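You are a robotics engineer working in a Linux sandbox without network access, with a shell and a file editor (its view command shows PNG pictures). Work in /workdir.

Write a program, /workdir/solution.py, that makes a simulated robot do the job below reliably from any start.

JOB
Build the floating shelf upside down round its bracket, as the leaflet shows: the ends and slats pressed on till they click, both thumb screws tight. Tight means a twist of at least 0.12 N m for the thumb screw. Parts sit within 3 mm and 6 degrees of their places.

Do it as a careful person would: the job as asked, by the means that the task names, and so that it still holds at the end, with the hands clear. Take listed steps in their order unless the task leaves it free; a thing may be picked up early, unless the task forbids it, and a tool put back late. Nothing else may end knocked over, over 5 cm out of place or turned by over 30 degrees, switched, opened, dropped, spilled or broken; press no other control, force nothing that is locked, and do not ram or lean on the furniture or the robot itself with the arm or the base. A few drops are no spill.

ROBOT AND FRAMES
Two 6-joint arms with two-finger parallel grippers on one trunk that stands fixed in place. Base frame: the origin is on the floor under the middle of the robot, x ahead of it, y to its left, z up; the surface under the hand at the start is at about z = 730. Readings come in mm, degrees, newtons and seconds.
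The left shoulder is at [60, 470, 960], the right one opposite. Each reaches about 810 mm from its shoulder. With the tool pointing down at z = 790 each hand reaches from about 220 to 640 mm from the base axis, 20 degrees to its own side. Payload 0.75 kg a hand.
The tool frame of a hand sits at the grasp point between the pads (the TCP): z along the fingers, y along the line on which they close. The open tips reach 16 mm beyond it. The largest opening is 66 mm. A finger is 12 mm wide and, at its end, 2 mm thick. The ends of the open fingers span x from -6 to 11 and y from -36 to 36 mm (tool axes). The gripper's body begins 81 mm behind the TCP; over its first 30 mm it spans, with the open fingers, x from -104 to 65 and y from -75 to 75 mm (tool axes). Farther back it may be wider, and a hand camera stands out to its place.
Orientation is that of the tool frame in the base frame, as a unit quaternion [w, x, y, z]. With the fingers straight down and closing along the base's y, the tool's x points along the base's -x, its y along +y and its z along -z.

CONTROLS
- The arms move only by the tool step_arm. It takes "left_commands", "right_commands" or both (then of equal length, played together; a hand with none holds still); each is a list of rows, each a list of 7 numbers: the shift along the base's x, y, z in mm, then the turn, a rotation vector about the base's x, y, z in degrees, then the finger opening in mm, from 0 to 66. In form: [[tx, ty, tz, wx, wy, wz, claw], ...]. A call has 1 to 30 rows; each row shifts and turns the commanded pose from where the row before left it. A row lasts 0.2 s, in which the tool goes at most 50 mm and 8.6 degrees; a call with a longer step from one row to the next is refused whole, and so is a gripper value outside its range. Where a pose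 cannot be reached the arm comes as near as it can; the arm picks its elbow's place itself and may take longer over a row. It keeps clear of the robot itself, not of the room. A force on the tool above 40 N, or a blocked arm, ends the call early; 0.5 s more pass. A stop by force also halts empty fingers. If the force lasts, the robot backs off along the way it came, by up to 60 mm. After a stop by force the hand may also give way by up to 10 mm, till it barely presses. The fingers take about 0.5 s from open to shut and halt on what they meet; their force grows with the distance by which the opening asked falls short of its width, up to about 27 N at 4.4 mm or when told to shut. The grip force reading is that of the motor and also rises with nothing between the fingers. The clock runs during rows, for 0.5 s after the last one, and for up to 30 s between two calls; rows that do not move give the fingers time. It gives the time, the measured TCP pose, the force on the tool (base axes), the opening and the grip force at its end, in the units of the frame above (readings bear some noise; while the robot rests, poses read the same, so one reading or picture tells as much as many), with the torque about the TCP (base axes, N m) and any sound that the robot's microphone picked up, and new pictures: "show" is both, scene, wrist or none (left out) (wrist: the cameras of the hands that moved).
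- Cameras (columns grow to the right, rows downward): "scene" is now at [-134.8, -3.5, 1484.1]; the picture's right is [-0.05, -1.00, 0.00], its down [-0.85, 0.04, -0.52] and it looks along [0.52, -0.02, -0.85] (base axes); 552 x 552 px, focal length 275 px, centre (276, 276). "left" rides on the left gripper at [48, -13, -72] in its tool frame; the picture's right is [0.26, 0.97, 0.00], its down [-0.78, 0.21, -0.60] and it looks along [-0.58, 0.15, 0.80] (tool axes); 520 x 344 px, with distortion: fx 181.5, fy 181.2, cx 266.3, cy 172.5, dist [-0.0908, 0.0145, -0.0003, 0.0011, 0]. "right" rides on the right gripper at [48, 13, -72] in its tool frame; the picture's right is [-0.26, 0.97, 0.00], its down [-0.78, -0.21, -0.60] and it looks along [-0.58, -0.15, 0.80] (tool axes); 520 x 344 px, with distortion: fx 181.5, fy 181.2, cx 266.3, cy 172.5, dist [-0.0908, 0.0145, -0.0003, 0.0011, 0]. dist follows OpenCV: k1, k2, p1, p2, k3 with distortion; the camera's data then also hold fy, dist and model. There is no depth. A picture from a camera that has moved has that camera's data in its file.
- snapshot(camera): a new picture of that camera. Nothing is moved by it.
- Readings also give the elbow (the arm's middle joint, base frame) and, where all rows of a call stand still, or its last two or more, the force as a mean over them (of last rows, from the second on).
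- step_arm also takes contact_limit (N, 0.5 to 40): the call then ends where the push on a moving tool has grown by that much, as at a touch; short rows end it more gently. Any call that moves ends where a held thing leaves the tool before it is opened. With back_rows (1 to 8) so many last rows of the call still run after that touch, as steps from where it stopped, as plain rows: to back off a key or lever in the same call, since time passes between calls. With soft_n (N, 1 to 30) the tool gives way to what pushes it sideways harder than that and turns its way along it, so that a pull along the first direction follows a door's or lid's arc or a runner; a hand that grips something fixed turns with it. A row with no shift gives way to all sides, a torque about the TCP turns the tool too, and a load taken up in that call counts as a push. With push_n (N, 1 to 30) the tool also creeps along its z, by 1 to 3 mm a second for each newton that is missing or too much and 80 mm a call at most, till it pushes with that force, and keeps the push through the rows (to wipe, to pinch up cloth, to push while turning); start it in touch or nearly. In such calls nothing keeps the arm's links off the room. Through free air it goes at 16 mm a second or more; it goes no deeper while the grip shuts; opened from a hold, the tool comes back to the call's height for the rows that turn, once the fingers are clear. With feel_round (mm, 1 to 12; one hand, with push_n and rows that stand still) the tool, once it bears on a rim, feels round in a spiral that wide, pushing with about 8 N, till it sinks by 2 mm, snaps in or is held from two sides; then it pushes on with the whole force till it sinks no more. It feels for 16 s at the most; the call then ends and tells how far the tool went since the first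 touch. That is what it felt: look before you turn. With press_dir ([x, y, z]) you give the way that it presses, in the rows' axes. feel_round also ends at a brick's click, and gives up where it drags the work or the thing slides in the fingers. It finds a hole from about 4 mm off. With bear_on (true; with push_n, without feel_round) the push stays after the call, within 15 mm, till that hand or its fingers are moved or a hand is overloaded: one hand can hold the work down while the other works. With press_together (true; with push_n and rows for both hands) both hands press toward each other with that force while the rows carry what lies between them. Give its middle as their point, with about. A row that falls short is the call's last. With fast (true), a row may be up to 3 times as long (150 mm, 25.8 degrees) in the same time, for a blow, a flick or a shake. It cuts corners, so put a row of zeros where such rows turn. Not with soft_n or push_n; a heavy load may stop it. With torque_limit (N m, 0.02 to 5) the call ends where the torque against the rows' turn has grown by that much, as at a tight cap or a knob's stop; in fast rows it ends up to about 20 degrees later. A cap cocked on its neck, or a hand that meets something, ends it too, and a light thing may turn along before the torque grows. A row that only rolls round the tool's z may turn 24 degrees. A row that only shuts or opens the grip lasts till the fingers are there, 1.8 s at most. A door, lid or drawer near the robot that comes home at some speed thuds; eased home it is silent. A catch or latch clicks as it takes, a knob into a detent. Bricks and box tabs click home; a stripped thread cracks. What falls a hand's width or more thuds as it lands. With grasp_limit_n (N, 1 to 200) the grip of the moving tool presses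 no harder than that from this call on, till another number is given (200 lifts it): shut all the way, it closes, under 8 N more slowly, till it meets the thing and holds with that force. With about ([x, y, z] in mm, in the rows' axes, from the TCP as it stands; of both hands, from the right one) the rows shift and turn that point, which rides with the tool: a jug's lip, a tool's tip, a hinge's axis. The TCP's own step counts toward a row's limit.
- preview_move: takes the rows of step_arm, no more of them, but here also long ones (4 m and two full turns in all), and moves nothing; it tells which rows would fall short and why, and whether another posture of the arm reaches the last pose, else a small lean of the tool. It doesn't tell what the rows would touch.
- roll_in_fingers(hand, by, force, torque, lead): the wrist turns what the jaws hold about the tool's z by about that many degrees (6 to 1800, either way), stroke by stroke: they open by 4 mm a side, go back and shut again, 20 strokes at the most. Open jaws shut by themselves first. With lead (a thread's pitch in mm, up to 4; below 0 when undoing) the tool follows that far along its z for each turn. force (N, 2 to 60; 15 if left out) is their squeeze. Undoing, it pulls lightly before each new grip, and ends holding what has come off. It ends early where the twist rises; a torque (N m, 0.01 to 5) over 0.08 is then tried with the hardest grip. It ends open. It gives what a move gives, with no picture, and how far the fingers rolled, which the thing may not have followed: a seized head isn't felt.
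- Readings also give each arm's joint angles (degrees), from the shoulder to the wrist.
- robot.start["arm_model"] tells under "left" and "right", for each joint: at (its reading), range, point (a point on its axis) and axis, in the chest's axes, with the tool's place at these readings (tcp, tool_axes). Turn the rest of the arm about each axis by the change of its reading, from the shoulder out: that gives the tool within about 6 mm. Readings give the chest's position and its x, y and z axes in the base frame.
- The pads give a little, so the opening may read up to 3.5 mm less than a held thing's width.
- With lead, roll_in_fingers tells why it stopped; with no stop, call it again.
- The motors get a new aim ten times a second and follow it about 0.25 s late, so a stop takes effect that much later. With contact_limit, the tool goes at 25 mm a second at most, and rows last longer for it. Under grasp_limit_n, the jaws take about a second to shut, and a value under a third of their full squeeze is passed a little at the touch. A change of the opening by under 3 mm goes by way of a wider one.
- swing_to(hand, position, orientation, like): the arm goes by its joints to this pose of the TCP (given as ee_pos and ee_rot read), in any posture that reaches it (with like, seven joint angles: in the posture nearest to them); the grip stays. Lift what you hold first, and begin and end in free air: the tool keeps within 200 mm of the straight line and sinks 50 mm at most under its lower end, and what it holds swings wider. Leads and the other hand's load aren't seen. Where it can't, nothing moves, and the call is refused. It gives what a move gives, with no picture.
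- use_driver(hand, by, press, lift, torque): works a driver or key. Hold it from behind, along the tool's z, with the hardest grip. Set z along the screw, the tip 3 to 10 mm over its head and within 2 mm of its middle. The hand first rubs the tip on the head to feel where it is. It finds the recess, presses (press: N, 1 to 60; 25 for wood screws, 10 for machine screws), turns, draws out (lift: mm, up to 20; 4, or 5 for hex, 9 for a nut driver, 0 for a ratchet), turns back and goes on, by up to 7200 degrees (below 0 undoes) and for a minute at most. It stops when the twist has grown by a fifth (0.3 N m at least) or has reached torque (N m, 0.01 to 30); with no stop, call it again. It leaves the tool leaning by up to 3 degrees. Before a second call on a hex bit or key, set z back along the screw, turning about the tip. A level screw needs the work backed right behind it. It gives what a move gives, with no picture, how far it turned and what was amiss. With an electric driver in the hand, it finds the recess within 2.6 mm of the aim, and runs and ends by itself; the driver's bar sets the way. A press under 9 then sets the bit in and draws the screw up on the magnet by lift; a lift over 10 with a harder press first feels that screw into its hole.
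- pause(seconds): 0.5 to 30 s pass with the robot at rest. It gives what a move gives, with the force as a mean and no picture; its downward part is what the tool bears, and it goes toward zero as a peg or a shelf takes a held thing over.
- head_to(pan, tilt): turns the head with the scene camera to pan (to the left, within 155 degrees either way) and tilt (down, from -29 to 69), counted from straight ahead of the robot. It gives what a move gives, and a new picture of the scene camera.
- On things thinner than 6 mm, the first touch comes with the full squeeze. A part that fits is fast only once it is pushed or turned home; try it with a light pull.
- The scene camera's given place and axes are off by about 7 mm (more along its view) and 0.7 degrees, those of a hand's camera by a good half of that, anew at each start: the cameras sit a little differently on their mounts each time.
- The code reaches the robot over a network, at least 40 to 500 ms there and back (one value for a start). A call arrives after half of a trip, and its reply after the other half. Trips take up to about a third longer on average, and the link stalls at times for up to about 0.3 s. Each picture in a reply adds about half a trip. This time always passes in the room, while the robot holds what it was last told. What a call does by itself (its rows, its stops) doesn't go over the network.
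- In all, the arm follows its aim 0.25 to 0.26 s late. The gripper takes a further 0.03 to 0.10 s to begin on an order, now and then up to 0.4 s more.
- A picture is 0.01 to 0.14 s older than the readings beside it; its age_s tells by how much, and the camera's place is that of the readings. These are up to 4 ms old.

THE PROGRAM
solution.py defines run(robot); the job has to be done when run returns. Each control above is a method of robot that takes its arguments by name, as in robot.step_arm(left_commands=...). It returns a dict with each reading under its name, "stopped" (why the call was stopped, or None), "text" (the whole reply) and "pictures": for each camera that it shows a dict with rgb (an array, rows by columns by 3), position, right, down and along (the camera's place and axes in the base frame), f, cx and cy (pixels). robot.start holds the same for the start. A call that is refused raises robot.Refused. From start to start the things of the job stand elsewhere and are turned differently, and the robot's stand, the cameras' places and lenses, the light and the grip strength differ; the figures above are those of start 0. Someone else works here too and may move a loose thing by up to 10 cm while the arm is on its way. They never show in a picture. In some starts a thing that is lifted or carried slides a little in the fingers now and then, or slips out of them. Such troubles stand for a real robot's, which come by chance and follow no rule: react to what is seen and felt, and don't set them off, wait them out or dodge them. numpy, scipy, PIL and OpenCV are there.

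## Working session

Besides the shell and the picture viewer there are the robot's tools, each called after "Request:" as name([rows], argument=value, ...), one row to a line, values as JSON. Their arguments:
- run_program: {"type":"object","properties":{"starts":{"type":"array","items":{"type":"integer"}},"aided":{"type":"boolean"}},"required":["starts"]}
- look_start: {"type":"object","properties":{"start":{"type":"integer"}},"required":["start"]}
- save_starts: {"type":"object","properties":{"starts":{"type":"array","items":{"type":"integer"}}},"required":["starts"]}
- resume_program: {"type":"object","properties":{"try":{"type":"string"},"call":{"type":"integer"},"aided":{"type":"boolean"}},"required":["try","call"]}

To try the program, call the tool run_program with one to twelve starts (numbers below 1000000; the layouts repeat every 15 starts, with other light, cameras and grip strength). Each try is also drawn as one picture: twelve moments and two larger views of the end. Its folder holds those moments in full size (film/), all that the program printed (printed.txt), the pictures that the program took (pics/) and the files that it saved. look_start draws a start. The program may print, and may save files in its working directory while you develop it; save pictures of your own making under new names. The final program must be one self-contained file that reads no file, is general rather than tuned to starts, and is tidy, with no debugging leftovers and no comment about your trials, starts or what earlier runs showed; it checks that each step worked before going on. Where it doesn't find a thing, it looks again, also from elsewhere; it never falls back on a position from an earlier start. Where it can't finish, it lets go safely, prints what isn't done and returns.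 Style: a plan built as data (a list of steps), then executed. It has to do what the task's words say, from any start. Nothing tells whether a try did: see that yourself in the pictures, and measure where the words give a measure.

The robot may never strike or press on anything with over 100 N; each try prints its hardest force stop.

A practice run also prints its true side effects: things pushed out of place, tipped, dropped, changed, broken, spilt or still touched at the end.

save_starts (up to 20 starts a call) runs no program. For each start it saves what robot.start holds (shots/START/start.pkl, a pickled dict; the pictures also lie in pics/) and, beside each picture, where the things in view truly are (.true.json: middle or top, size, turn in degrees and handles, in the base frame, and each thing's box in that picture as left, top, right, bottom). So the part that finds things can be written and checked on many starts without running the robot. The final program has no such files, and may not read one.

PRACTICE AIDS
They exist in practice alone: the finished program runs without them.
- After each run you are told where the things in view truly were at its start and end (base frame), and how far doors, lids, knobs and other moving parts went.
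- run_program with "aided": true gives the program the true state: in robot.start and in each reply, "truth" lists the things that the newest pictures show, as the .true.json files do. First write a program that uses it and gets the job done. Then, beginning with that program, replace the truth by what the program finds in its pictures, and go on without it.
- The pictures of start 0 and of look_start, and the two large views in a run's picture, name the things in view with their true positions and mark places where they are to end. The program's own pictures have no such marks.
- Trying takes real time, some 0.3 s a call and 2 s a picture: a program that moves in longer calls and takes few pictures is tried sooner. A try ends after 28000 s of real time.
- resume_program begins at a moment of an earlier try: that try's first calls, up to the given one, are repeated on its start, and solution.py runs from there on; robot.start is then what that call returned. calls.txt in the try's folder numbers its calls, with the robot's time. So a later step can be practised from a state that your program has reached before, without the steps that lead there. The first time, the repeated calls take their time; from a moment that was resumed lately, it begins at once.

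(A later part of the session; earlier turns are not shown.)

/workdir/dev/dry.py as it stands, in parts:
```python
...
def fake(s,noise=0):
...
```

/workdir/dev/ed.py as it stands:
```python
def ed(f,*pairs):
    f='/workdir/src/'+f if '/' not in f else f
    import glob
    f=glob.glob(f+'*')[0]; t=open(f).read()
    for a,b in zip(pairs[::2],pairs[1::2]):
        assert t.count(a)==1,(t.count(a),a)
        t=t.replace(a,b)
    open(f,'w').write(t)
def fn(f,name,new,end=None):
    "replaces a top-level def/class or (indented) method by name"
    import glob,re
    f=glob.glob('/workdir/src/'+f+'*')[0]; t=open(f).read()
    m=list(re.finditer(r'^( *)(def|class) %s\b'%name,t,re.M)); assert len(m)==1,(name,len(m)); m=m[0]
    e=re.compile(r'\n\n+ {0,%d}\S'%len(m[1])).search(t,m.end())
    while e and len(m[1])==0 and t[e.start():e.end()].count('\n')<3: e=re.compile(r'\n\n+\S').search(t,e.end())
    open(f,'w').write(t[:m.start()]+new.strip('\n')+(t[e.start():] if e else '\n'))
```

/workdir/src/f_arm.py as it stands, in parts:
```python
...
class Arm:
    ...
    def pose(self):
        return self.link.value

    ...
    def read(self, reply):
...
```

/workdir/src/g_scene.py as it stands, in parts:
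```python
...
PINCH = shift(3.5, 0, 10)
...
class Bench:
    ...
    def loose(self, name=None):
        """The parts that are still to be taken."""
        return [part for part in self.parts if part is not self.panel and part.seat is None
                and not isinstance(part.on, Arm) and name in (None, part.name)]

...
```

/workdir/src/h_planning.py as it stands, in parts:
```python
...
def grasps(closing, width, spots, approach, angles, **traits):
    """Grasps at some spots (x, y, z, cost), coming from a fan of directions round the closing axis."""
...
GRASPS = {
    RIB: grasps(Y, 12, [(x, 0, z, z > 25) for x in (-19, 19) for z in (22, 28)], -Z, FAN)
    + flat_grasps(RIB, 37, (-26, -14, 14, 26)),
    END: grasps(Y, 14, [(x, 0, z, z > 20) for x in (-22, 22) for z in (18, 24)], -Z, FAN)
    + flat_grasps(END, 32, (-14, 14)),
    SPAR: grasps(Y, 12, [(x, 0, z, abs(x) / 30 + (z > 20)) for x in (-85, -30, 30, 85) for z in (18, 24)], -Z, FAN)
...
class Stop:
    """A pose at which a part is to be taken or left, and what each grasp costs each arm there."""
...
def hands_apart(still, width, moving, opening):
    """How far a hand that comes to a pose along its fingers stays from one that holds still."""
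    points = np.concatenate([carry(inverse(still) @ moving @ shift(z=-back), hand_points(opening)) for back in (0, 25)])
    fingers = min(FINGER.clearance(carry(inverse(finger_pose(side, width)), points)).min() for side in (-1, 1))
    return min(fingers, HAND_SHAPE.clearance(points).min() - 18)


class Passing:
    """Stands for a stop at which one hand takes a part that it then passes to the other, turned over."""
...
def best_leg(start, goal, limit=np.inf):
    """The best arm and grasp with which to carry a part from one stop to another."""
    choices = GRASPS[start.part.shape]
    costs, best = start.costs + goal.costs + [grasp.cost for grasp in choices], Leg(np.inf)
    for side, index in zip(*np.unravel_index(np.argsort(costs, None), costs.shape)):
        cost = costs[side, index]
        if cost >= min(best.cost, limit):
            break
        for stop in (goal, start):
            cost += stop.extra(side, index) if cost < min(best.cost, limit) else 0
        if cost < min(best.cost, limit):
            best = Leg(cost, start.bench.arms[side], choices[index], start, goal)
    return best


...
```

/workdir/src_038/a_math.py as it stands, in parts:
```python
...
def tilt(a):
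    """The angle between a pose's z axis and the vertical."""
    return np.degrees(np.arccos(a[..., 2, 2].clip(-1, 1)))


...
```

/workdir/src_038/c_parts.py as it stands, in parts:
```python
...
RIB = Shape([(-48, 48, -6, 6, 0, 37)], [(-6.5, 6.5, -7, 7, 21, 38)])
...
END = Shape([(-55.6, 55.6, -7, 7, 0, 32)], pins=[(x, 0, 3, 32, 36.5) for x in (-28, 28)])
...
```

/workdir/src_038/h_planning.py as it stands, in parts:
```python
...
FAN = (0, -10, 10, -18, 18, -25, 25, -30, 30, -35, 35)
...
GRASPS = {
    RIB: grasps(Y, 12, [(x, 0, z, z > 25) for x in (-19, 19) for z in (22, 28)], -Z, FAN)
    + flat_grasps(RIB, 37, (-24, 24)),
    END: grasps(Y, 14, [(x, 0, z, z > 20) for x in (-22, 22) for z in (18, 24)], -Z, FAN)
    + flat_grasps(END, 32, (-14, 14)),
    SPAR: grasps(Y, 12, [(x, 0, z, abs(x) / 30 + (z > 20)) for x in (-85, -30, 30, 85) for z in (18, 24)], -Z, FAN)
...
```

```bash
cat /tmp/a.txt /tmp/b.txt; ps aux --sort=-%cpu | head -4 | cut -c1-150; free -m
```

```text
14 47s e:L2>(-16,288) t:L2>(144,355) DRAG10:3 r:L5>(-112,32) r:R1 r:L3 TROUBLE no hand can bring the rib to its place
9 13s e:R2>(-112,-16) DRAG35:2 r:R2 r:L5 r:L2 s:L4 e:R1 e:L1 b:R2 p:R2 d:R1 t:L6>(-16,144) t:R2 t:L2
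USER       PID %CPU %MEM    VSZ   RSS TTY      STAT START   TIME COMMAND
root         1  0.5  0.3  68448 13916 ?        S<Ll 16:22   2:00 /process_api --firecracker-init --addr 0.0.0.0:2024 --max-ws-buffer-size 32768 --bloc
               total        used        free      shared  buff/cache   available
Mem:            3991         461        3558          13         192        3530
Swap:              0           0           0
```

```bash
cd /workdir; pkill -f dry.py; cat > /tmp/a.py <<'E'
__name__='x'
exec(open('/workdir/dev/dry.py').read())
for L in (14,5):
    b=fake(L); p=[p for p in b.loose('rib') if tilt(p.pose)>60][0]
    st=Stop(b,p,p.pose); t=time.process_time(); ps=Passing(st); print(L,time.process_time()-t,[len(g) for g in ps.givers])
    for c,g in ps.givers[1][:5]: print(c,(g.pose@PINCH)[:3,3],g.pose[:3,2],g.pose[:3,0])
    g=ps.givers[1][0][1]; t=time.process_time()
    R=[(min(hands_apart(a.pose,a.width,b_.pose,b_.width+16) for a,b_ in ((g,k),(k,g))),(k.pose@PINCH)[:3,3],k.pose[:3,2],k.pose[:3,0],g.pose[:3,2]@k.pose[:3,2]) for k in GRASPS[RIB][:88]]
    print(time.process_time()-t)
    for r in sorted(R,key=lambda r:-r[0])[:6]: print(*r)
E
timeout 200 python /tmp/a.py
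```

```text
14 0.29833583600000013 [0, 1]
5.143985222869196 [-14.    4.   18.5] [-0.56 -0.83  0.  ] [-0.83  0.56  0.  ]
0.15746730400000009
4.422739028930664 [-19.   0.  22.] [ 0.57  0.   -0.82] [0.82 0.   0.57] -0.32073987280541355
3.2741613388061523 [-19.   0.  22.] [ 0.5   0.   -0.87] [0.87 0.   0.5 ] -0.2795964517352671
2.185591697692871 [-19.   0.  28.] [ 0.57  0.   -0.82] [0.82 0.   0.57] -0.32073987280541355
1.9856014251708984 [-19.   0.  22.] [ 0.42  0.   -0.91] [0.91 0.   0.42] -0.2363251328424591
1.4291105270385742 [-19.   0.  28.] [ 0.5   0.   -0.87] [0.87 0.   0.5 ] -0.2795964517352671
0.46186506748199463 [-19.   0.  22.] [ 0.57  0.   -0.82] [-0.82  0.   -0.57] -0.32073987280541355
5 0.5870660830000001 [12, 12]
3.390540540541431 [-14.    4.   18.5] [ 0. -1.  0.] [1. 0. 0.]
3.390540540541431 [-14.    4.   18.5] [ 0. -1.  0.] [-1.  0.  0.]
3.526470588238646 [-14.    2.   18.5] [ 0. -1.  0.] [-1.  0.  0.]
3.526470588238646 [-14.    2.   18.5] [ 0. -1.  0.] [1. 0. 0.]
3.6905405405414307 [-26.    4.   18.5] [ 0. -1.  0.] [1. 0. 0.]
0.152600493
2.0 [19.  0. 22.] [-0.17  0.   -0.98] [-0.98  0.    0.17] 0.0
2.0 [19.  0. 22.] [-0.17  0.   -0.98] [ 0.98  0.   -0.17] 0.0
2.0 [19.  0. 22.] [-0.31  0.   -0.95] [-0.95  0.    0.31] 0.0
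2.0 [19.  0. 22.] [-0.31  0.   -0.95] [ 0.95  0.   -0.31] 0.0
2.0 [19.  0. 22.] [-0.42  0.   -0.91] [-0.91  0.    0.42] 0.0
2.0 [19.  0. 22.] [-0.42  0.   -0.91] [ 0.91  0.   -0.42] 0.0
```

```bash
cd /workdir; cat > /tmp/e.py <<'E'
exec(open('/workdir/dev/ed.py').read())
ed('h_','''    RIB: grasps(Y, 12, [(x, 0, z, z > 25) for x in (-19, 19) for z in (22, 28)], -Z, FAN)
''','''    RIB: grasps(Y, 12, [(x, 0, z, z > 25) for x in (-19, 19) for z in (22, 28)] + [(-36, 0, 24, 3), (36, 0, 24, 3)], -Z, FAN)
''','''    END: grasps(Y, 14, [(x, 0, z, z > 20) for x in (-22, 22) for z in (18, 24)], -Z, FAN)
''','''    END: grasps(Y, 14, [(x, 0, z, z > 20) for x in (-22, 22) for z in (18, 24)] + [(-42, 0, 20, 3), (42, 0, 20, 3)], -Z, FAN)
''','for stop in (goal, start):','for stop in (start, goal):')
E
python /tmp/e.py; export OMP_NUM_THREADS=1 OPENBLAS_NUM_THREADS=1 && (timeout 280 python dev/dry.py 14 9 10 > /tmp/a.txt 2>&1 & timeout 280 python dev/dry.py 5 4 > /tmp/b.txt 2>&1; wait); cat /tmp/a.txt /tmp/b.txt
```

```text
14 34s e:L2>(-16,288) t:L2>(144,355) DRAG10:3 r:L5>(-112,32) r:R1 r:L3 TROUBLE no hand can bring the rib to its place
9 10s e:R2>(-112,-16) DRAG35:2 r:R2 r:L5 r:L2 s:L4 e:R1 e:L1 b:R2 p:R2 d:R1 t:L6>(-16,144) t:R2 t:L2
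10 28s b:R6>(-104,-27) DRAG-30:6 r:L5>(-112,0) r:R1 r:L3 r:L2 s:L4 e:L5>(-112,-16) e:R1 e:L1 b:R2 p:R4 d:R2 PASSt:R9 t:L1
5 18s r:L2>(-112,0) DRAG-30:6 PASSr:R19>(-112,-176) r:R1 r:R1 r:L1 s:L4 e:L5>(-112,0) e:R1 e:L1 b:R2 p:R4 d:R2 t:L6 t:L2
4 39s e:L2>(-48,208) DRAG-30:6 r:L5>(-112,16) r:R1 r:L3 r:L1 PASSs:L23>(-16,304) s:L4 e:L4>(-112,16) e:R1 e:L1 b:R2 p:R4 d:R2 t:L6 t:L2
```

```bash
cd /workdir; wc -l src/*; ls dev; cat src/h_planning.py
```

```text
   115 src/a_math.py
   126 src/b_shapes.py
    40 src/c_parts.py
   245 src/d_vision.py
    61 src/e_kinematics.py
   191 src/f_arm.py
   172 src/g_scene.py
   301 src/h_planning.py
   262 src/i1_finding.py
   136 src/i2_looking.py
   201 src/j_handling.py
   375 src/k_seating.py
   158 src/m_plan.py
  2383 total
base0.py
br.py
build.py
common.py
det.py
det2.py
dry.py
ed.py
fing0.py
fing1.py
fing2.py
geo0.py
geo1.py
geo2.py
geo3.py
hooks.py
id0.py
id1.py
k_a.pkl
k_b.pkl
kin0.py
kin1.py
kin2.py
kin3.py
lay.py
lib.py
mont.py
mounts.pkl
ov0.py
p004.pkl
q.py
show0.py
step.sh
sum.py
t.py
w.sh
x1.py
x10.py
x11.py
x12.py
x13.py
x14.py
x15.py
x16.py
x17.py
x18.py
x19.py
x2.py
x20.py
x21.py
x22.py
x23.py
x3.py
x4.py
x5.py
x6.py
x7.py
x8.py
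x9.py
# ---------------------------------------------------------------- grasps, reach and room

LEAFLET_X = 262.0
TRUNK = Shape([(-300, 183, -900, 900, 762, 832)] + [(-100, 175, y - 100, y + 100, 832, 1000) for y in (-470, 470)])


def finger_points():
    """Points on a finger's skin, in the finger's own axes."""
    points = []
    for back in (0, 2, 4, 7, 10, 14, 19, 25, 32, 40, 49, 59):
        for share in np.linspace(0, 1, 4 + back // 10):
            x = -1.5 - 0.36 * back + share * (10 + 0.56 * back)
            outer = 2 + (0.22 + 0.22 * share) * back
            points += [(x, 16.3 - back, out) for out in np.linspace(0.08 * back, outer, 2 + back // 14)]
    return np.array(points)


def box_points(box, spacing):
    ticks = [np.linspace(low, high, int((high - low) / spacing) + 2) for low, high in zip(box[::2], box[1::2])]
    points = np.array(list(itertools.product(*ticks)))
    return points[(np.isclose(points, box[::2]) | np.isclose(points, box[1::2])).any(1)]


FINGER_POINTS = finger_points()
HAND_BOXES = [(-104, 62, -25, 25, -136, -100), (-20, 18, -75, 75, -115, -73), (18, 66, -30, 30, -100, -62)]
HAND_POINTS = np.concatenate([box_points(box, 14) for box in HAND_BOXES])
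HAND_SHAPE = Shape([(-104, 65, -75, 75, -125, -81), (30, 68, -34, 34, -81, -62)])
IN_THE_AIR = np.array([pose(matrix, (380, 0, 950)) for matrix in Rotation.random(2500, random_state=0).as_matrix()])
STAND_OFF = 130.0


def hand_points(opening):
    return np.concatenate([carry(finger_pose(side, opening), FINGER_POINTS) for side in (-1, 1)] + [HAND_POINTS])


OPEN_HAND = hand_points(FULL_OPENING)


class Grasp:
    """A pose of the tool in a part's axes, the width that it holds, and how unwelcome it is."""

    def __init__(self, place, width, cost, droop=0.0, within=2.0):
        self.pose, self.width, self.cost, self.droop, self.within = place, width, cost, droop, within


def grasps(closing, width, spots, approach, angles, **traits):
    """Grasps at some spots (x, y, z, cost), coming from a fan of directions round the closing axis."""
    result = []
    for (*spot, cost), angle, side in itertools.product(spots, angles, (1, -1)):
        along = rotation_of(closing * angle) @ approach
        axes = np.stack([np.cross(closing * side, along), closing * side, along], 1)
        result.append(Grasp(pose(axes, spot) @ inverse(PINCH), width, cost + (angle / 30) ** 2, **traits))
    return result


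def flat_grasps(shape, height, places):
    """Grasps across the height of a part that lies on either side."""
    return [grasp for side in (1, -1) for grasp in grasps(
        Z, height, [(x, side * (over - shape.high[1]), height / 2, abs(x) / 40 + over / 4) for x in places for over in (8, 10)],
        -side * Y, (0, -12, 12, -24, 24, -34, 34))]


FAN = (0, -10, 10, -18, 18, -25, 25, -30, 30, -35, 35)
ROUND = ring(0, 0, 0, 1, 12)[:6]
GRASPS = {
    RIB: grasps(Y, 12, [(x, 0, z, z > 25) for x in (-19, 19) for z in (22, 28)] + [(-36, 0, 24, 3), (36, 0, 24, 3)], -Z, FAN)
    + flat_grasps(RIB, 37, (-26, -14, 14, 26)),
    END: grasps(Y, 14, [(x, 0, z, z > 20) for x in (-22, 22) for z in (18, 24)] + [(-42, 0, 20, 3), (42, 0, 20, 3)], -Z, FAN)
    + flat_grasps(END, 32, (-14, 14)),
    SPAR: grasps(Y, 12, [(x, 0, z, abs(x) / 30 + (z > 20)) for x in (-85, -30, 30, 85) for z in (18, 24)], -Z, FAN)
    + flat_grasps(SPAR, 32, (-85, -30, 30, 85)),
    BRACKET: grasps(X, 4, [(-48, y, 17, abs(y) / 15) for y in (-20, 20)], -Z, FAN, droop=0.6),
    SLAT: grasps(Y, 55, [(x, 0, 8.5, abs(x) / 20) for x in (-30, 0, 30)], -Z, FAN[:5], droop=0.3, within=1.2),
    SCREW: [grasp for closing in ROUND for grasp in
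            grasps(closing, 22.4, [(0, 0, 27.5, 0), (0, 0, 30, 1)], -Z, (0, -15, 15, -28, 28, -38, 38, -48, 48))
            + grasps(closing, 5, [(0, 0, 9, 0)], Z, (0, -18, 18, -33, 33))],
    PANEL: grasps(X, 8, [(56, y, 36, abs(y) / 100) for y in range(-150, 151, 50)], -Z, FAN)
    + grasps(Y, 47.3, [(x, y, z, 2) for x in (-36, 0) for y in (-30, 30) for z in (12.5, 13.8)], -Z, FAN),
}
GRASPS[DRILLED] = GRASPS[SLAT]


def alike(shape, place):
    """The poses in which a shape looks the same as in this one."""
    return [place @ turn(Z, angle) for angle in range(0, 360, {SCREW: 30, BRACKET: 360}.get(shape, 180))]


def strain(arm, tool):
    """How near a pose, or each of a stack, is to the limits of an arm: infinite beyond them."""
    joints = arm.joints_for(tool)
    cost = (np.maximum(75 - joints[..., 2], 0) / 22) ** 2 + (np.maximum(40 - joints[..., 4], 0) / 15) ** 2
    return np.where(((joints > EASY_LOW) & (joints < EASY_HIGH)).all(-1), cost, np.inf)


def room(bench, points, *apart):
    """How far some points stay from the table, the robot, the leaflet and the things on the bench."""
    result = min(points[:, 2].min() - TABLE_Z, TRUNK.clearance(carry(inverse(bench.trunk), points)).min())
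    if bench.board.found:
        result = min(result, LEAFLET_X - carry(inverse(bench.board.pose), points)[:, 0].max())
    points = points[points[:, 2] < TABLE_Z + 130]
    for body in bench.bodies if len(points) else ():
        if body not in apart and not isinstance(getattr(body, "on", None), Arm):
            result = min(result, body.shape.clearance(carry(inverse(body.pose), points)).min())
    return result


def off_trunk(bench, tool):
    """How far a hand that comes down to a pose stays from the robot, which takes its fingers to be open."""
    points = carry(inverse(bench.trunk) @ tool, OPEN_HAND)
    return min(TRUNK.clearance(points + height * (Z - 0.1 * X)).min() for height in (0, 30, 65))


def opening_for(bench, tool, width, *apart):
    """The opening that leaves the most room on both sides of the fingers, and that room."""
    openings = np.unique(np.minimum(width + np.array([5, 8, 11, 15]), FULL_OPENING))
    rooms = [min(room(bench, carry(tool, hand_points(o)), *apart), (o - width) / 2) for o in openings]
    best = np.argmax(np.round(rooms) + (openings - width) / 100)
    return openings[best], rooms[best]


class Stop:
    """A pose at which a part is to be taken or left, and what each grasp costs each arm there."""

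    def __init__(self, bench, part, place, weight=0.5, lift=0.0):
        self.bench, self.part, self.place, self.lift, self.rooms = bench, part, place, lift, {}
        self.tools = place @ np.array([grasp.pose for grasp in GRASPS[part.shape]])
        self.costs = np.array([weight * strain(arm, self.tools) for arm in bench.arms])
        self.costs[:, tilt(self.tools) < 127] = np.inf
        for leg in bench.failed_legs:
            if leg.start.part.shape is part.shape:
                unlike = norm((self.tools - place @ leg.grasp.pose)[:, :3, :3].reshape(-1, 9))
                self.costs[bench.arms.index(leg.arm)] += 0.5 * np.exp(-(unlike / 0.4) ** 2)

    def extra(self, _, index):
        """What a grasp costs besides, for lack of room. This takes long to work out."""
        if index not in self.rooms:
            apart = [] if self.part is self.bench.panel else [self.part]
            width = GRASPS[self.part.shape][index].width
            tool = moved(self.tools[index], Z * self.lift)
            free = min(opening_for(self.bench, tool, width, *apart)[1], off_trunk(self.bench, tool))
            self.rooms[index] = np.inf if free < 0.3 else 2 / free
        return self.rooms[index]


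def hands_apart(still, width, moving, opening):
    """How far a hand that comes to a pose along its fingers stays from one that holds still."""
    points = np.concatenate([carry(inverse(still) @ moving @ shift(z=-back), hand_points(opening)) for back in (0, 25)])
    fingers = min(FINGER.clearance(carry(inverse(finger_pose(side, width)), points)).min() for side in (-1, 1))
    return min(fingers, HAND_SHAPE.clearance(points).min() - 18)


class Passing:
    """Stands for a stop at which one hand takes a part that it then passes to the other, turned over."""

    def __init__(self, stop):
        self.stop, self.bench, self.part, self.place, self.ways = stop, stop.bench, stop.part, stop.place, {}
        self.givers = [list(itertools.islice(ranked(stop, side), 12)) for side in (1, 0)]
        self.costs = np.array([np.full(len(stop.tools), givers[0][0] + 4 if givers else np.inf) for givers in self.givers])

    def extra(self, side, index):
        if (side, index) not in self.ways:
            taker, taken, best = self.bench.arms[side], GRASPS[self.part.shape][index], (np.inf,)
            for cost, given in self.givers[side]:
                cost -= self.givers[side][0][0]
                if cost < best[0] and given.pose[:3, 2] @ taken.pose[:3, 2] < 0.1:
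                    apart = min(hands_apart(a.pose, a.width, b.pose, b.width + 16) for a, b in ((given, taken), (taken, given)))
                    if apart > 4 and cost + 12 / apart < best[0]:
                        awkward, place = meeting_place((taker.other, given), (taker, taken))
                        best = min(best, (cost + 12 / apart + awkward, given, place), key=lambda way: way[0])
            self.ways[side, index] = best
        return self.ways[side, index][0]


def meeting_place(*holds):
    """The cost and the pose of a part in the air where both arms hold it most easily, each from its side."""
    middle = np.mean([(grasp.pose @ PINCH)[:3, 3] for _, grasp in holds], 0)
    places, costs = IN_THE_AIR @ shift(*-middle), 0
    for arm, grasp in holds:
        tools = places @ grasp.pose
        costs = costs + 0.5 * strain(arm, tools) + 0.1 * strain(arm, tools @ shift(z=-STAND_OFF))
        costs = costs + 2 * (1 + tools[:, 1, 2] * SIDES[arm.hand]) + (abs(arm.joints_for(tools)[:, 3]) / 120) ** 4
    best = np.nan_to_num(costs, nan=np.inf, posinf=np.inf).argmin()
    return np.nan_to_num(costs[best], nan=np.inf, posinf=np.inf), places[best]


def ranked(stop, side):
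    """The grasps that an arm can use at a stop, each with its cost, roughly the best first."""
    choices = GRASPS[stop.part.shape]
    costs = stop.costs[side] + [grasp.cost for grasp in choices]
    usable = [k for k in np.argsort(costs)[:np.isfinite(costs).sum()] if np.isfinite(stop.extra(side, k))]
    return sorted(((costs[k] + stop.extra(side, k), choices[k]) for k in usable), key=lambda choice: choice[0])


Leg = collections.namedtuple("Leg", "cost arm grasp start goal", defaults=(None,) * 4)


def cheapest(legs):
    return min(legs, key=lambda leg: leg.cost, default=Leg(np.inf))


def best_leg(start, goal, limit=np.inf):
    """The best arm and grasp with which to carry a part from one stop to another."""
    choices = GRASPS[start.part.shape]
    costs, best = start.costs + goal.costs + [grasp.cost for grasp in choices], Leg(np.inf)
    for side, index in zip(*np.unravel_index(np.argsort(costs, None), costs.shape)):
        cost = costs[side, index]
        if cost >= min(best.cost, limit):
            break
        for stop in (start, goal):
            cost += stop.extra(side, index) if cost < min(best.cost, limit) else 0
        if cost < min(best.cost, limit):
            best = Leg(cost, start.bench.arms[side], choices[index], start, goal)
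    return best


def bushes(bench):
    """The empty bushes of the seated slat, as poses in the panel's axes."""
    taken = [part.pose[:2, 3] for part in bench.parts if part.shape is SCREW]
    return [part.link.value @ shift(x, 0, 6) for part in bench.parts if part.shape is DRILLED and part.fast for x in ARMS
            if all(norm(carry(part.pose, (x, 0, 6))[:2] - place) > 20 for place in taken)]


def resting_places(bench, part):
    """Upright poses in which a part may be left: a screw in a hole, and the bracket on its rail."""
    board = bench.board.pose
    if part.shape is SCREW:
        holes = [board @ shift(*hole) @ shift(z=-BLOCK_DEPTH) for hole in BLOCK_HOLES]
        holes += [bench.panel.pose @ bush @ shift(z=-THREAD_START) for bush in bushes(bench)]
        return np.array([place for hole in holes for place in alike(SCREW, hole)])
    if part.shape is BRACKET:
        return board @ np.array([shift(x, y) for x in (-104, -98) for y in range(-45, 46, 9)])
    headings = np.array([turn(Z, angle) for angle in range(0, 360, 15)])
    places = np.array([shift(x, y) for x in range(-160, 161, 16) for y in range(-384, 385, 16)])[:, None] @ headings
    reach = abs(places[..., :2, :2] @ part.shape.corners[:, :2].T + places[..., :2, 3:]).max(-1)
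    return board @ places[(reach < (172, 397)).all(-1)]


def free_spots(bench, part, keep_out):
    """Poses in which a part may be left with room round it, each with a cost for being tight."""
    places, upright = resting_places(bench, part), part.shape not in (SCREW, BRACKET)
    places = places[bench.random.permutation(len(places))[:8000]]
    rim = box_points((*np.c_[part.shape.low, part.shape.high][:2].ravel(), 4, 4.1), 14) if upright else part.shape.points[::3]
    points = places[:, None, :3, 3] + rim @ places[:, :3, :3].transpose(0, 2, 1)
    obstacles = [other for other in bench.parts if other is not part and (part.shape is not SCREW or other in bench.loose())]
    obstacles += keep_out + [Body(Shape(FITTINGS), bench.board.chain)] * upright
    free = np.full(len(places), 60.0)
    for body in obstacles:
        free = np.minimum(free, body.shape.clearance(carry(inverse(body.pose), points.reshape(-1, 3))).reshape(len(places), -1).min(1))
    return [(25 / left, place) for left, place in zip(free, places) if left > (7 if upright else 1.5)]


def best_detour(start, keep_out, onward=()):
    """The best leg to a free spot. Its cost includes that of going on from there to one of some stops."""
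    bench, part, options = start.bench, start.part, []
    own = np.array([grasp.cost for grasp in GRASPS[part.shape]])
    for cost, place in free_spots(bench, part, keep_out)[:1200]:
        stop, cost = Stop(bench, part, place), cost + norm(place[:3, 3] - start.place[:3, 3]) / 300
        later = min(((stop.costs + goal.costs + own).min() for goal in onward), default=0)
        options.append((cost + later + (start.costs + stop.costs + own).min(), cost, stop))
    best = Leg(np.inf)
    for tried, (least, cost, stop) in enumerate(sorted(options, key=lambda option: option[0])):
        if least >= best.cost - 0.5 or (tried > 50 and best.arm) or tried > 400:
            break
        leg = best_leg(start, stop, best.cost - cost)
        if leg.arm:
            cost += leg.cost
            cost += cheapest(best_leg(stop, goal, best.cost - cost) for goal in onward).cost if onward else 0
            best = cheapest([best, leg._replace(cost=cost)])
    return best


def travel(bench, arm, target, within=4.0):
    """Takes an arm through free air to a pose, in the lowest arc that clears everything."""
    goal = arm.joints_for(target)
    if np.isnan(goal).any():
        raise Trouble(f"the {arm.hand} arm does not reach")
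    points = hand_points(max(arm.width, arm.opening))[::3]
    if arm.held:
        points = np.r_[points, carry(arm.held.link.value, arm.held.shape.points[::4])]
    least = min(room(bench, carry(arm.pose, points)) - 2, room(bench, carry(target, points)) - 2, 18)
    shares = np.linspace(0, 1, 61)[:, None]
    for rise in (0, 3, 6, 10, 15, 22):
        along = ((shares - 0.12) / 0.76).clip(0, 1) if rise else shares
        arc = np.minimum(np.minimum(shares, 1 - shares) / 0.12, 1)
        path = arm.joints + (goal - arm.joints) * along - arc * (0, rise, 0, 0, -rise, 0)
        tools = [arm.true_pose(joints) for joints in path]
        if room(bench, np.concatenate([carry(tool, points) for tool in tools[2:-2:2]])) > least:
            break
    steps = np.array([gap(a, b) for a, b in zip(tools, tools[1:])])
    way = np.r_[0, np.cumsum(np.maximum(norm(steps[:, :3]) / (30 if arm.held else 42), norm(steps[:, 3:]) / 8))]
    count = int(way[-1] + 2)
    ticks = np.interp(np.arange(1, count + 1), [0, 1, count - 1, count], [0, 0.5, count - 1.5, count - 1])
    rows = np.array([np.interp(ticks * way[-1] / (count - 1), way, column) for column in path.T]).T
    arm.follow(list(rows), rest=1)
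    arm.go(target, within)


def park(bench, arm):
    place = shift(270, 500 * SIDES[arm.hand], 960) @ DOWN
    if arm.miss(place) > 60:
        travel(bench, arm, place, 30)
```

```bash
cd /workdir; cat src/j_handling.py src/m_plan.py; cat dev/dry.py
```

```text
# ---------------------------------------------------------------- taking, carrying and leaving parts

EASY_LEG, DETOUR_COST = 7.0, 1.5


def outward(arm, place):
    """The level direction from an arm's shoulder to a pose. Joints have the least play that way."""
    return unit((place[:3, 3] - shoulder(arm.hand)) * (1, 1, 0))


def load(arm, force, point):
    """The force and torque at the tool that make a force at some point."""
    return np.r_[force, np.cross(point - arm.pose[:3, 3], force)]


def tool_for(arm, place):
    return place @ inverse(arm.held.link.value)


def holds(arm, width):
    return abs(arm.width + 1.2 - width) < min(2.5, width / 2)


def take_hold(arm, part, grasp, refuge):
    part.put(part.pose, arm)
    arm.held, part.grasp, part.refuge = part, grasp, refuge
    part.square_to_pads()


def pick(bench, arm, part, grasp):
    """Shuts the fingers on a part, after a look from the side and two on the way down."""
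    apart = [] if part is bench.panel else [part]
    look_from(bench, arm, part.middle, not_along(part.length))
    bench.check(arm, part, 3)
    away = Z - 0.2 * outward(arm, part.pose)
    travel(bench, arm, moved(part.pose @ grasp.pose, 65 * away), 12)
    bench.check(arm, part, 0.7)
    arm.opening = opening_for(bench, part.pose @ grasp.pose, grasp.width, *apart)[0]
    arm.glide(moved(part.pose @ grasp.pose, 30 * Z + 2 * away), rest=1)
    bench.check(arm, part, 0.5)
    target = part.pose @ grasp.pose
    for height in (18, 6, 0):
        arm.glide(moved(target, height * Z), 5)
    arm.go(target, grasp.within, 4, tries=6)
    say('at', part.name, gap(target, arm.pose))
    arm.grip(0)
    if not holds(arm, grasp.width):
        let_go(bench, arm)
        raise Trouble(f"the fingers missed the {part.name}")
    take_hold(arm, part, grasp, part.pose)


def let_go(bench, arm, on=None):
    """Opens the fingers no wider than they need, draws them off, and only then opens them wide."""
    part, arm.held = arm.held, None
    if part:
        part.put(part.pose, on)
    arm.grip(opening_for(bench, arm.pose, arm.width + 1.2, part)[0])
    arm.glide(moved(arm.pose, 45 * Z), 6)
    arm.grip(FULL_OPENING)


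def lift(bench, arm):
    arm.glide(moved(arm.pose, 60 * Z), 8, rest=1)
    bench.look(arm)


def hand_over(bench, taker, grasp, place, refuge):
    """Has the other hand hold its part at a pose in the air, and takes it from there."""
    giver, part = taker.other, taker.other.held
    travel(bench, giver, tool_for(giver, place), 8)
    bench.look(giver)
    taker.opening = FULL_OPENING
    travel(bench, taker, part.pose @ grasp.pose @ shift(z=-STAND_OFF), 12)
    for back, size in ((70, 4), (35, 2), (18, 1.2)):
        taker.glide(part.pose @ grasp.pose @ shift(z=-back), 8, rest=1)
        view = bench.look(taker, {part: seen_from(grasp.pose @ PINCH, np.repeat([size, 0.6 * size], 3))})
        taker.opening = min(grasp.width + 16, FULL_OPENING) if back < 70 else FULL_OPENING
    if agreement([view], part)[0] < 0.4:
        raise Trouble(f"the {part.name} is not seen well in the {giver.hand} hand")
    target = part.pose @ grasp.pose
    taker.glide(target, 4)
    taker.go(target, 2, 4)
    say('at', part.name, gap(target, taker.pose))
    taker.grip(0)
    if not holds(taker, grasp.width):
        raise Trouble(f"the {taker.hand} hand missed the {part.name}")
    giver.held = None
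    take_hold(taker, part, grasp, refuge)
    giver.grip(giver.width + 16)
    giver.glide(giver.pose @ shift(z=-STAND_OFF), 8)
    park(bench, giver)
    bench.look(taker)


def set_out(bench, leg):
    """Gets a part off the bench and into the hand of a leg."""
    part, arm, grasp, bench.leg = leg.start.part, leg.arm, leg.grasp, leg
    say('LEG', part.name, leg.cost, arm.hand, type(leg.start).__name__, gap(np.eye(4), grasp.pose).round(), leg.goal.place[:3, 3], heading(leg.goal.place))
    if isinstance(leg.start, Passing):
        _, given, place = leg.start.ways[bench.arms.index(arm), GRASPS[part.shape].index(grasp)]
        pick(bench, arm.other, part, given)
        lift(bench, arm.other)
        hand_over(bench, arm, grasp, place, leg.goal.place)
    else:
        pick(bench, arm, part, grasp)
        lift(bench, arm)


def put_down(bench, arm, place):
    """Sets the held part down lightly, and looks where it has come to lie."""
    part, away = arm.held, Z - 0.15 * outward(arm, place)
    if part.shape is SCREW and stand_screw(bench, arm, place):
        return
    travel(bench, arm, tool_for(arm, moved(place, 50 * away)), 12)
    for height in (25, 10, 3):
        bench.look(arm)
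        arm.glide(tool_for(arm, moved(place, height * away)), 5)
    for _ in range(3):
        height = part.pose[2, 3] - place[2, 3]
        arm.through([tool_for(arm, moved(place, height * Z))] * 2, push=load(arm, -2 * Z, part.middle))
        if part.pose[2, 3] - place[2, 3] > height - 0.8:
            break
    aside = (part.pose - place)[:3, 3] * (1, 1, 0)
    let_go(bench, arm)
    part.put(moved(place, aside))
    bench.check(arm, part, 1.8)


def starts_of(bench, part):
    """The ways to get hold of a part: as it lies, or else by way of the other hand."""
    start = Stop(bench, part, part.pose)
    yield start
    yield Passing(start)


def in_zone(part, zone):
    return any(body.shape.clearance(carry(inverse(body.pose) @ part.pose, part.shape.points)).min() < 0 for body in zone)


def clear(bench, zone, parts):
    """Carries off those of some parts that reach into a zone, which is a list of bodies."""
    for part in parts:
        if in_zone(part, zone):
            leg = next((leg for start in starts_of(bench, part) if (leg := best_detour(start, zone)).arm), None)
            if leg is None:
                raise Trouble(f"there is no other place for the {part.name}")
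            set_out(bench, leg)
            put_down(bench, leg.arm, leg.goal.place)


def best_route(bench, parts, goals):
    """The first leg of the best way to one of some stops: straight, by a free spot, or from hand to hand."""
    for starts in zip(*[starts_of(bench, part) for part in parts]):
        leg = Leg(np.inf)
        if isinstance(starts[0], Stop) or parts[0].shape is SCREW:
            for start, goal in itertools.product(starts, goals):
                leg = cheapest([leg, best_leg(start, goal, leg.cost)])
        if leg.cost > EASY_LEG:
            detour = cheapest(best_detour(start, [], goals) for start in starts)
            leg = cheapest([leg, detour._replace(cost=detour.cost + DETOUR_COST)])
        if leg.arm:
            return leg
    return Leg(np.inf)


def fetch(bench, name, seat, lift_by=0.0):
    """Gets a loose part into a hand that reaches its seat. Gives the arm, and the seat turned to suit."""
    for _ in range(4):
        parts = bench.loose(name)
        seats, zone = alike(parts[0].shape, seat), [Body(parts[0].shape.surround(8), [bench.panel.link, Link(seat)])]
        clear(bench, zone, [part for part in bench.loose() if part.name != name])
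        first = [part for part in parts if in_zone(part, zone)] or [part for part in parts if tilt(part.pose) > 60]
        for group in (first[:1], parts):
            goals = [Stop(bench, (group or parts)[0], bench.panel.pose @ each, 1, lift_by) for each in seats]
            if (leg := best_route(bench, group, goals)).arm:
                break
        else:
            raise Trouble(f"no hand can bring the {name} to its place")
        set_out(bench, leg)
        if leg.goal in goals:
            return leg.arm, seats[goals.index(leg.goal)]
        put_down(bench, leg.arm, leg.goal.place)
    raise Trouble(f"the {name} did not get to its place")


def drag(bench, target):
    """Slides the panel over the board toward a pose."""
    panel = bench.panel
    leg = best_leg(Stop(bench, panel, panel.pose), Stop(bench, panel, target, lift=80))
    if leg.arm is None:
        raise Trouble("no hand can slide the panel")
    arm, height, bench.leg = leg.arm, panel.pose[2, 3], leg
    pick(bench, arm, panel, leg.grasp)
    goal = tool_for(arm, target)
    goal[2, 3] = arm.pose[2, 3]
    arm.glide(goal, 5, rest=2)
    arm.glide(moved(goal, (goal - arm.pose)[:3, 3] * (0.7, 0.7, 0)), 2, rest=2)
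    let_go(bench, arm)
    panel.put(shift(*panel.pose[:2, 3], height) @ turn(Z, heading(panel.pose)))
    bench.check(arm, panel, 3)
# ---------------------------------------------------------------- the plan

PANEL_X, TRIES = 16.0, 6


def reach_cost(bench, place):
    """How hard the work is for the arms with the panel in a pose."""
    total, bush_costs = 0, []
    for step in PLAN:
        if step.act is fit:
            part = next(part for part in bench.kit if part.name == step.name)
            costs = np.array([Stop(bench, part, place @ seat, 1).costs for seat in alike(part.shape, step.seat)])
            costs += [grasp.cost for grasp in GRASPS[part.shape]]
            if step.how is seat_slat:
                costs += Stop(bench, part, part.pose).costs
            total += min(costs.min(), 40)
            bush_costs += [costs.min((0, 2)).sum()] * (part.shape is SCREW)
        elif step.act is tighten:
            tools = np.array(alike(SCREW, place @ step.seat @ shift(z=20) @ DOWN))
            total += 2 * min(strain(arm, tools).min() for arm in bench.arms)
    return total + min(bush_costs)


def lane_to(bench, target, part):
    """What must be free of a part for the panel to slide to a pose, and for the hands to work there."""
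    margin = {END: 16, SCREW: 16, BRACKET: 1}.get(part.shape, 4)
    return [Body(PANEL.surround(margin), [Link(between(bench.panel.pose, target, share))]) for share in (0, 0.5, 1)]


def panel_target(bench):
    """Where on the board the panel is best reached, with the fewest things in its way."""
    options = [bench.board.pose @ shift(PANEL_X, y) for y in range(-30, 61, 5)]
    costs = [reach_cost(bench, place) + 1.5 * sum(in_zone(part, lane_to(bench, place, part)) for part in bench.loose())
             for place in options]
    say('targets', np.round(costs, 1))
    return options[np.argmin(costs)]


def panel_is_near(bench, _):
    if bench.target is None:
        return False
    begun = any(part.seat is not None for part in bench.kit)
    miss = gap(bench.target, bench.panel.pose)
    return any(part.shape is SLAT and part.fast for part in bench.kit) or (
        norm(miss[:2]) < (18 if begun else 9) and abs(miss[5]) < (8 if begun else 4))


def bring_panel(bench, _):
    if bench.target is None:
        bench.target = panel_target(bench)
    for part in bench.loose():
        clear(bench, lane_to(bench, bench.target, part), [part])
    drag(bench, bench.target)


def fit(bench, step):
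    """Brings a part to its seat and seats it."""
    arm, seat = fetch(bench, step.name, step.seat, step.lift)
    job = Seating(bench, arm, seat)
    step.how(job)
    job.part.link.value, job.part.seat = job.seat, step.seat


def is_fitted(bench, step):
    return bench.part_in(step.seat) is not None


def is_tight(bench, step):
    return is_fitted(bench, step) and bench.part_in(step.seat).fast


Step = collections.namedtuple("Step", "what act done name seat how lift", defaults=(None, None, None, 0.0))
ACROSS = turn(Z, 90)
BUSHES = {"right": shift(-32, ARMS[0], 48), "left": shift(-32, ARMS[1], 48)}
PLAN = [
    Step("find the board and the panel", lambda bench, _: get_bearings(bench), lambda bench, _: bench.surveyed),
    Step("find the parts", lambda bench, _: find_missing(bench), lambda bench, _: not bench.missing()),
    Step("slide the panel within reach of both hands", bring_panel, panel_is_near),
    *[Step(f"set the {side} rib in its groove", fit, is_fitted, "rib", shift(-4, y, 5), seat_rib)
      for side, y in zip(("right", "middle", "left"), GROOVES)],
    Step("set the spar across the ribs", fit, is_fitted, "spar", shift(-4, 0, 10) @ ACROSS, seat_spar),
    *[Step(f"press the {side} end on", fit, is_fitted, "end", shift(-4, y, 10), seat_end)
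      for side, y in zip(("right", "left"), DOWELS)],
    Step("slide the bracket through the spar", fit, is_fitted, "bracket", shift(-8.5, 0, 10.3), seat_bracket),
    *[Step(f"press the {name} on", fit, is_fitted, name, shift(x, 0, 42) @ ACROSS, seat_slat, 7.0)
      for name, x in (("plain slat", 24), ("drilled slat", -32))],
    *[step for side, seat in BUSHES.items() for step in (
        Step(f"put the {side} thumb screw in", fit, is_fitted, "thumb screw", seat, seat_screw, -THREAD_START),
        Step(f"tighten the {side} thumb screw", tighten, is_tight, "thumb screw", seat))],
]


def free_hand(bench, arm):
    """Gets a hand empty and clear after some trouble. A part that it still holds is put back."""
    part = arm.held
    arm.send([], rest=3)
    if part and not holds(arm, part.grasp.width):
        arm.held = None
        part.lose()
    if arm.held and part is not bench.panel and part.refuge is not None:
        refuge, part.refuge = part.refuge, None
        if arm.pose[2, 3] < BOARD_Z + 100:
            lift(bench, arm)
        put_down(bench, arm, refuge)
    elif arm.pose[2, 3] < BOARD_Z + 90 or arm.held:
        let_go(bench, arm)


def recover(bench):
    """Frees the hands. One that has come up to the other's part draws back first."""
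    for arm in sorted(bench.arms, key=lambda arm: arm.held is not None):
        for _ in range(3):
            try:
                if not arm.held and norm((arm.pose - arm.other.pose)[:3, 3]) < 2 * STAND_OFF:
                    arm.grip(arm.width + 16)
                    arm.glide(arm.pose @ shift(z=-STAND_OFF / 2), 8)
                    park(bench, arm)
                free_hand(bench, arm)
                arm.opening = FULL_OPENING
                park(bench, arm)
                arm.pin_command()
                break
            except Exception as trouble:
                print("While freeing a hand:", trouble)
                say('TROUBLE2', trouble, '' if isinstance(trouble, Trouble) else traceback.format_exc())


def next_step(bench):
    for part in bench.loose():
        if part.absences > 1:
            say('ABSENT', part.name)
            part.lose()
    return next((step for step in PLAN if not step.done(bench, step)), None)


def run(robot):
    bench, tries = Bench(robot), collections.Counter()
    for _ in range(4 * len(PLAN)):
        step, bench.leg = next_step(bench), None
        if step is None or tries[step.what] == TRIES:
            break
        say('STEP', step.what)
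        try:
            step.act(bench, step)
            tries[step.what] = 0 if step.done(bench, step) else tries[step.what] + 1
        except Exception as trouble:
            print(f"Could not {step.what}: {trouble}")
            say('TROUBLE', step.what, trouble, '' if isinstance(trouble, Trouble) else traceback.format_exc())
            tries[step.what] += 1
            bench.failed_legs += [bench.leg] if bench.leg else []
            recover(bench)
    for arm in bench.arms:
        try:
            park(bench, arm)
        except Trouble as trouble:
            print("While clearing the hands:", trouble)
    undone = [step.what for step in PLAN if not step.done(bench, step)]
    print("Not done: " + "; ".join(undone) if undone else "The shelf is built, and both thumb screws are tight.")
exec(open('/workdir/dev/lib.py').read())
import json
def tru(*a): return ''
def true_part_pose(x):
    n=x['name']; c=np.array(x['centre'],float); nm,sh=[(a,b) for a,b,_ in KIT if a in n][0]
    R=turn(Z,x['yaw']+(90 if sh in (RIB,END,PANEL,BRACKET) else 0))
    if x['tilt']:
        if sh is SCREW: R=turn(Z,TILTWAY(c))@turn(Y,x['tilt'])
        elif sh is BRACKET: R=R@turn(Y,x['tilt'])
        else: R=R@turn(X,90)
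    return nm,shift(*c)@R@shift(*-(sh.low+sh.high)/2)
def fake(s,noise=0):
    f=glob.glob(f'shots/{s}/**/*scene*.true.json',recursive=True)
    th=json.load(open(f[0])); th=th if isinstance(th,list) else th.get('things',th)
    st=pickle.load(open(f'shots/{s}/start.pkl','rb'))
    class R: start=st
    b=Bench(R); bd=[x for x in th if 'board' in x['name']][0]; b.board.put(shift(*bd['centre'][:2],739)@turn(Z,bd['yaw']+90))
    global TILTWAY
    TILTWAY=lambda c: 180 if c[0]-bd["centre"][0]>170 else 270
    for x in th:
        if any(a in x['name'] for a,*_ in KIT):
            nm,P=true_part_pose(x); b.missing(nm)[0].put(P)
    b.surveyed=True; return b
LEGS=[]
def set_out(bench,leg):
    part=leg.start.part; x=''
    if isinstance(leg.start,Passing):
        _,given,place=leg.start.ways[bench.arms.index(leg.arm),GRASPS[part.shape].index(leg.grasp)]
        x='PASS'; say(leg.arm.other.joints_for(place@given.pose),leg.arm.joints_for(place@leg.grasp.pose),hands_apart(given.pose,given.width,leg.grasp.pose,leg.grasp.width+16))
    LEGS.append('%s%s:%s%.0f'%(x,part.name[0],leg.arm.hand[0].upper(),leg.cost)); leg.arm.held=part
def put_down(bench,arm,place):
    LEGS[-1]+='>(%d,%d)'%tuple(carry(inverse(bench.board.pose),place[:3,3])[:2]); arm.held.put(place); arm.held=None
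def drag(bench,t):
    leg=best_leg(Stop(bench,bench.panel,bench.panel.pose),Stop(bench,bench.panel,t,lift=80)); LEGS.append('DRAG%d:%.0f'%(round(gap(bench.board.pose,t)[1]),leg.cost)); bench.panel.put(t)
if __name__=='__main__':
  for s in [int(a) for a in sys.argv[1:] if a[0]!='-']:
    b=fake(s); t=time.process_time(); LEGS.clear()
    try:
        while (step:=next_step(b)):
            if step.act is fit:
                arm,seat=fetch(b,step.name,step.seat,step.lift); p=arm.held; arm.held=None; p.put(b.panel.pose@seat@shift(z=-20*(p.shape is SCREW)),b.panel); p.seat=step.seat; p.fast=True
            else: step.act(b,step)
    except Trouble as e: LEGS.append('TROUBLE '+str(e))
    print(s,'%.0fs'%(time.process_time()-t),*LEGS,flush=True)
```

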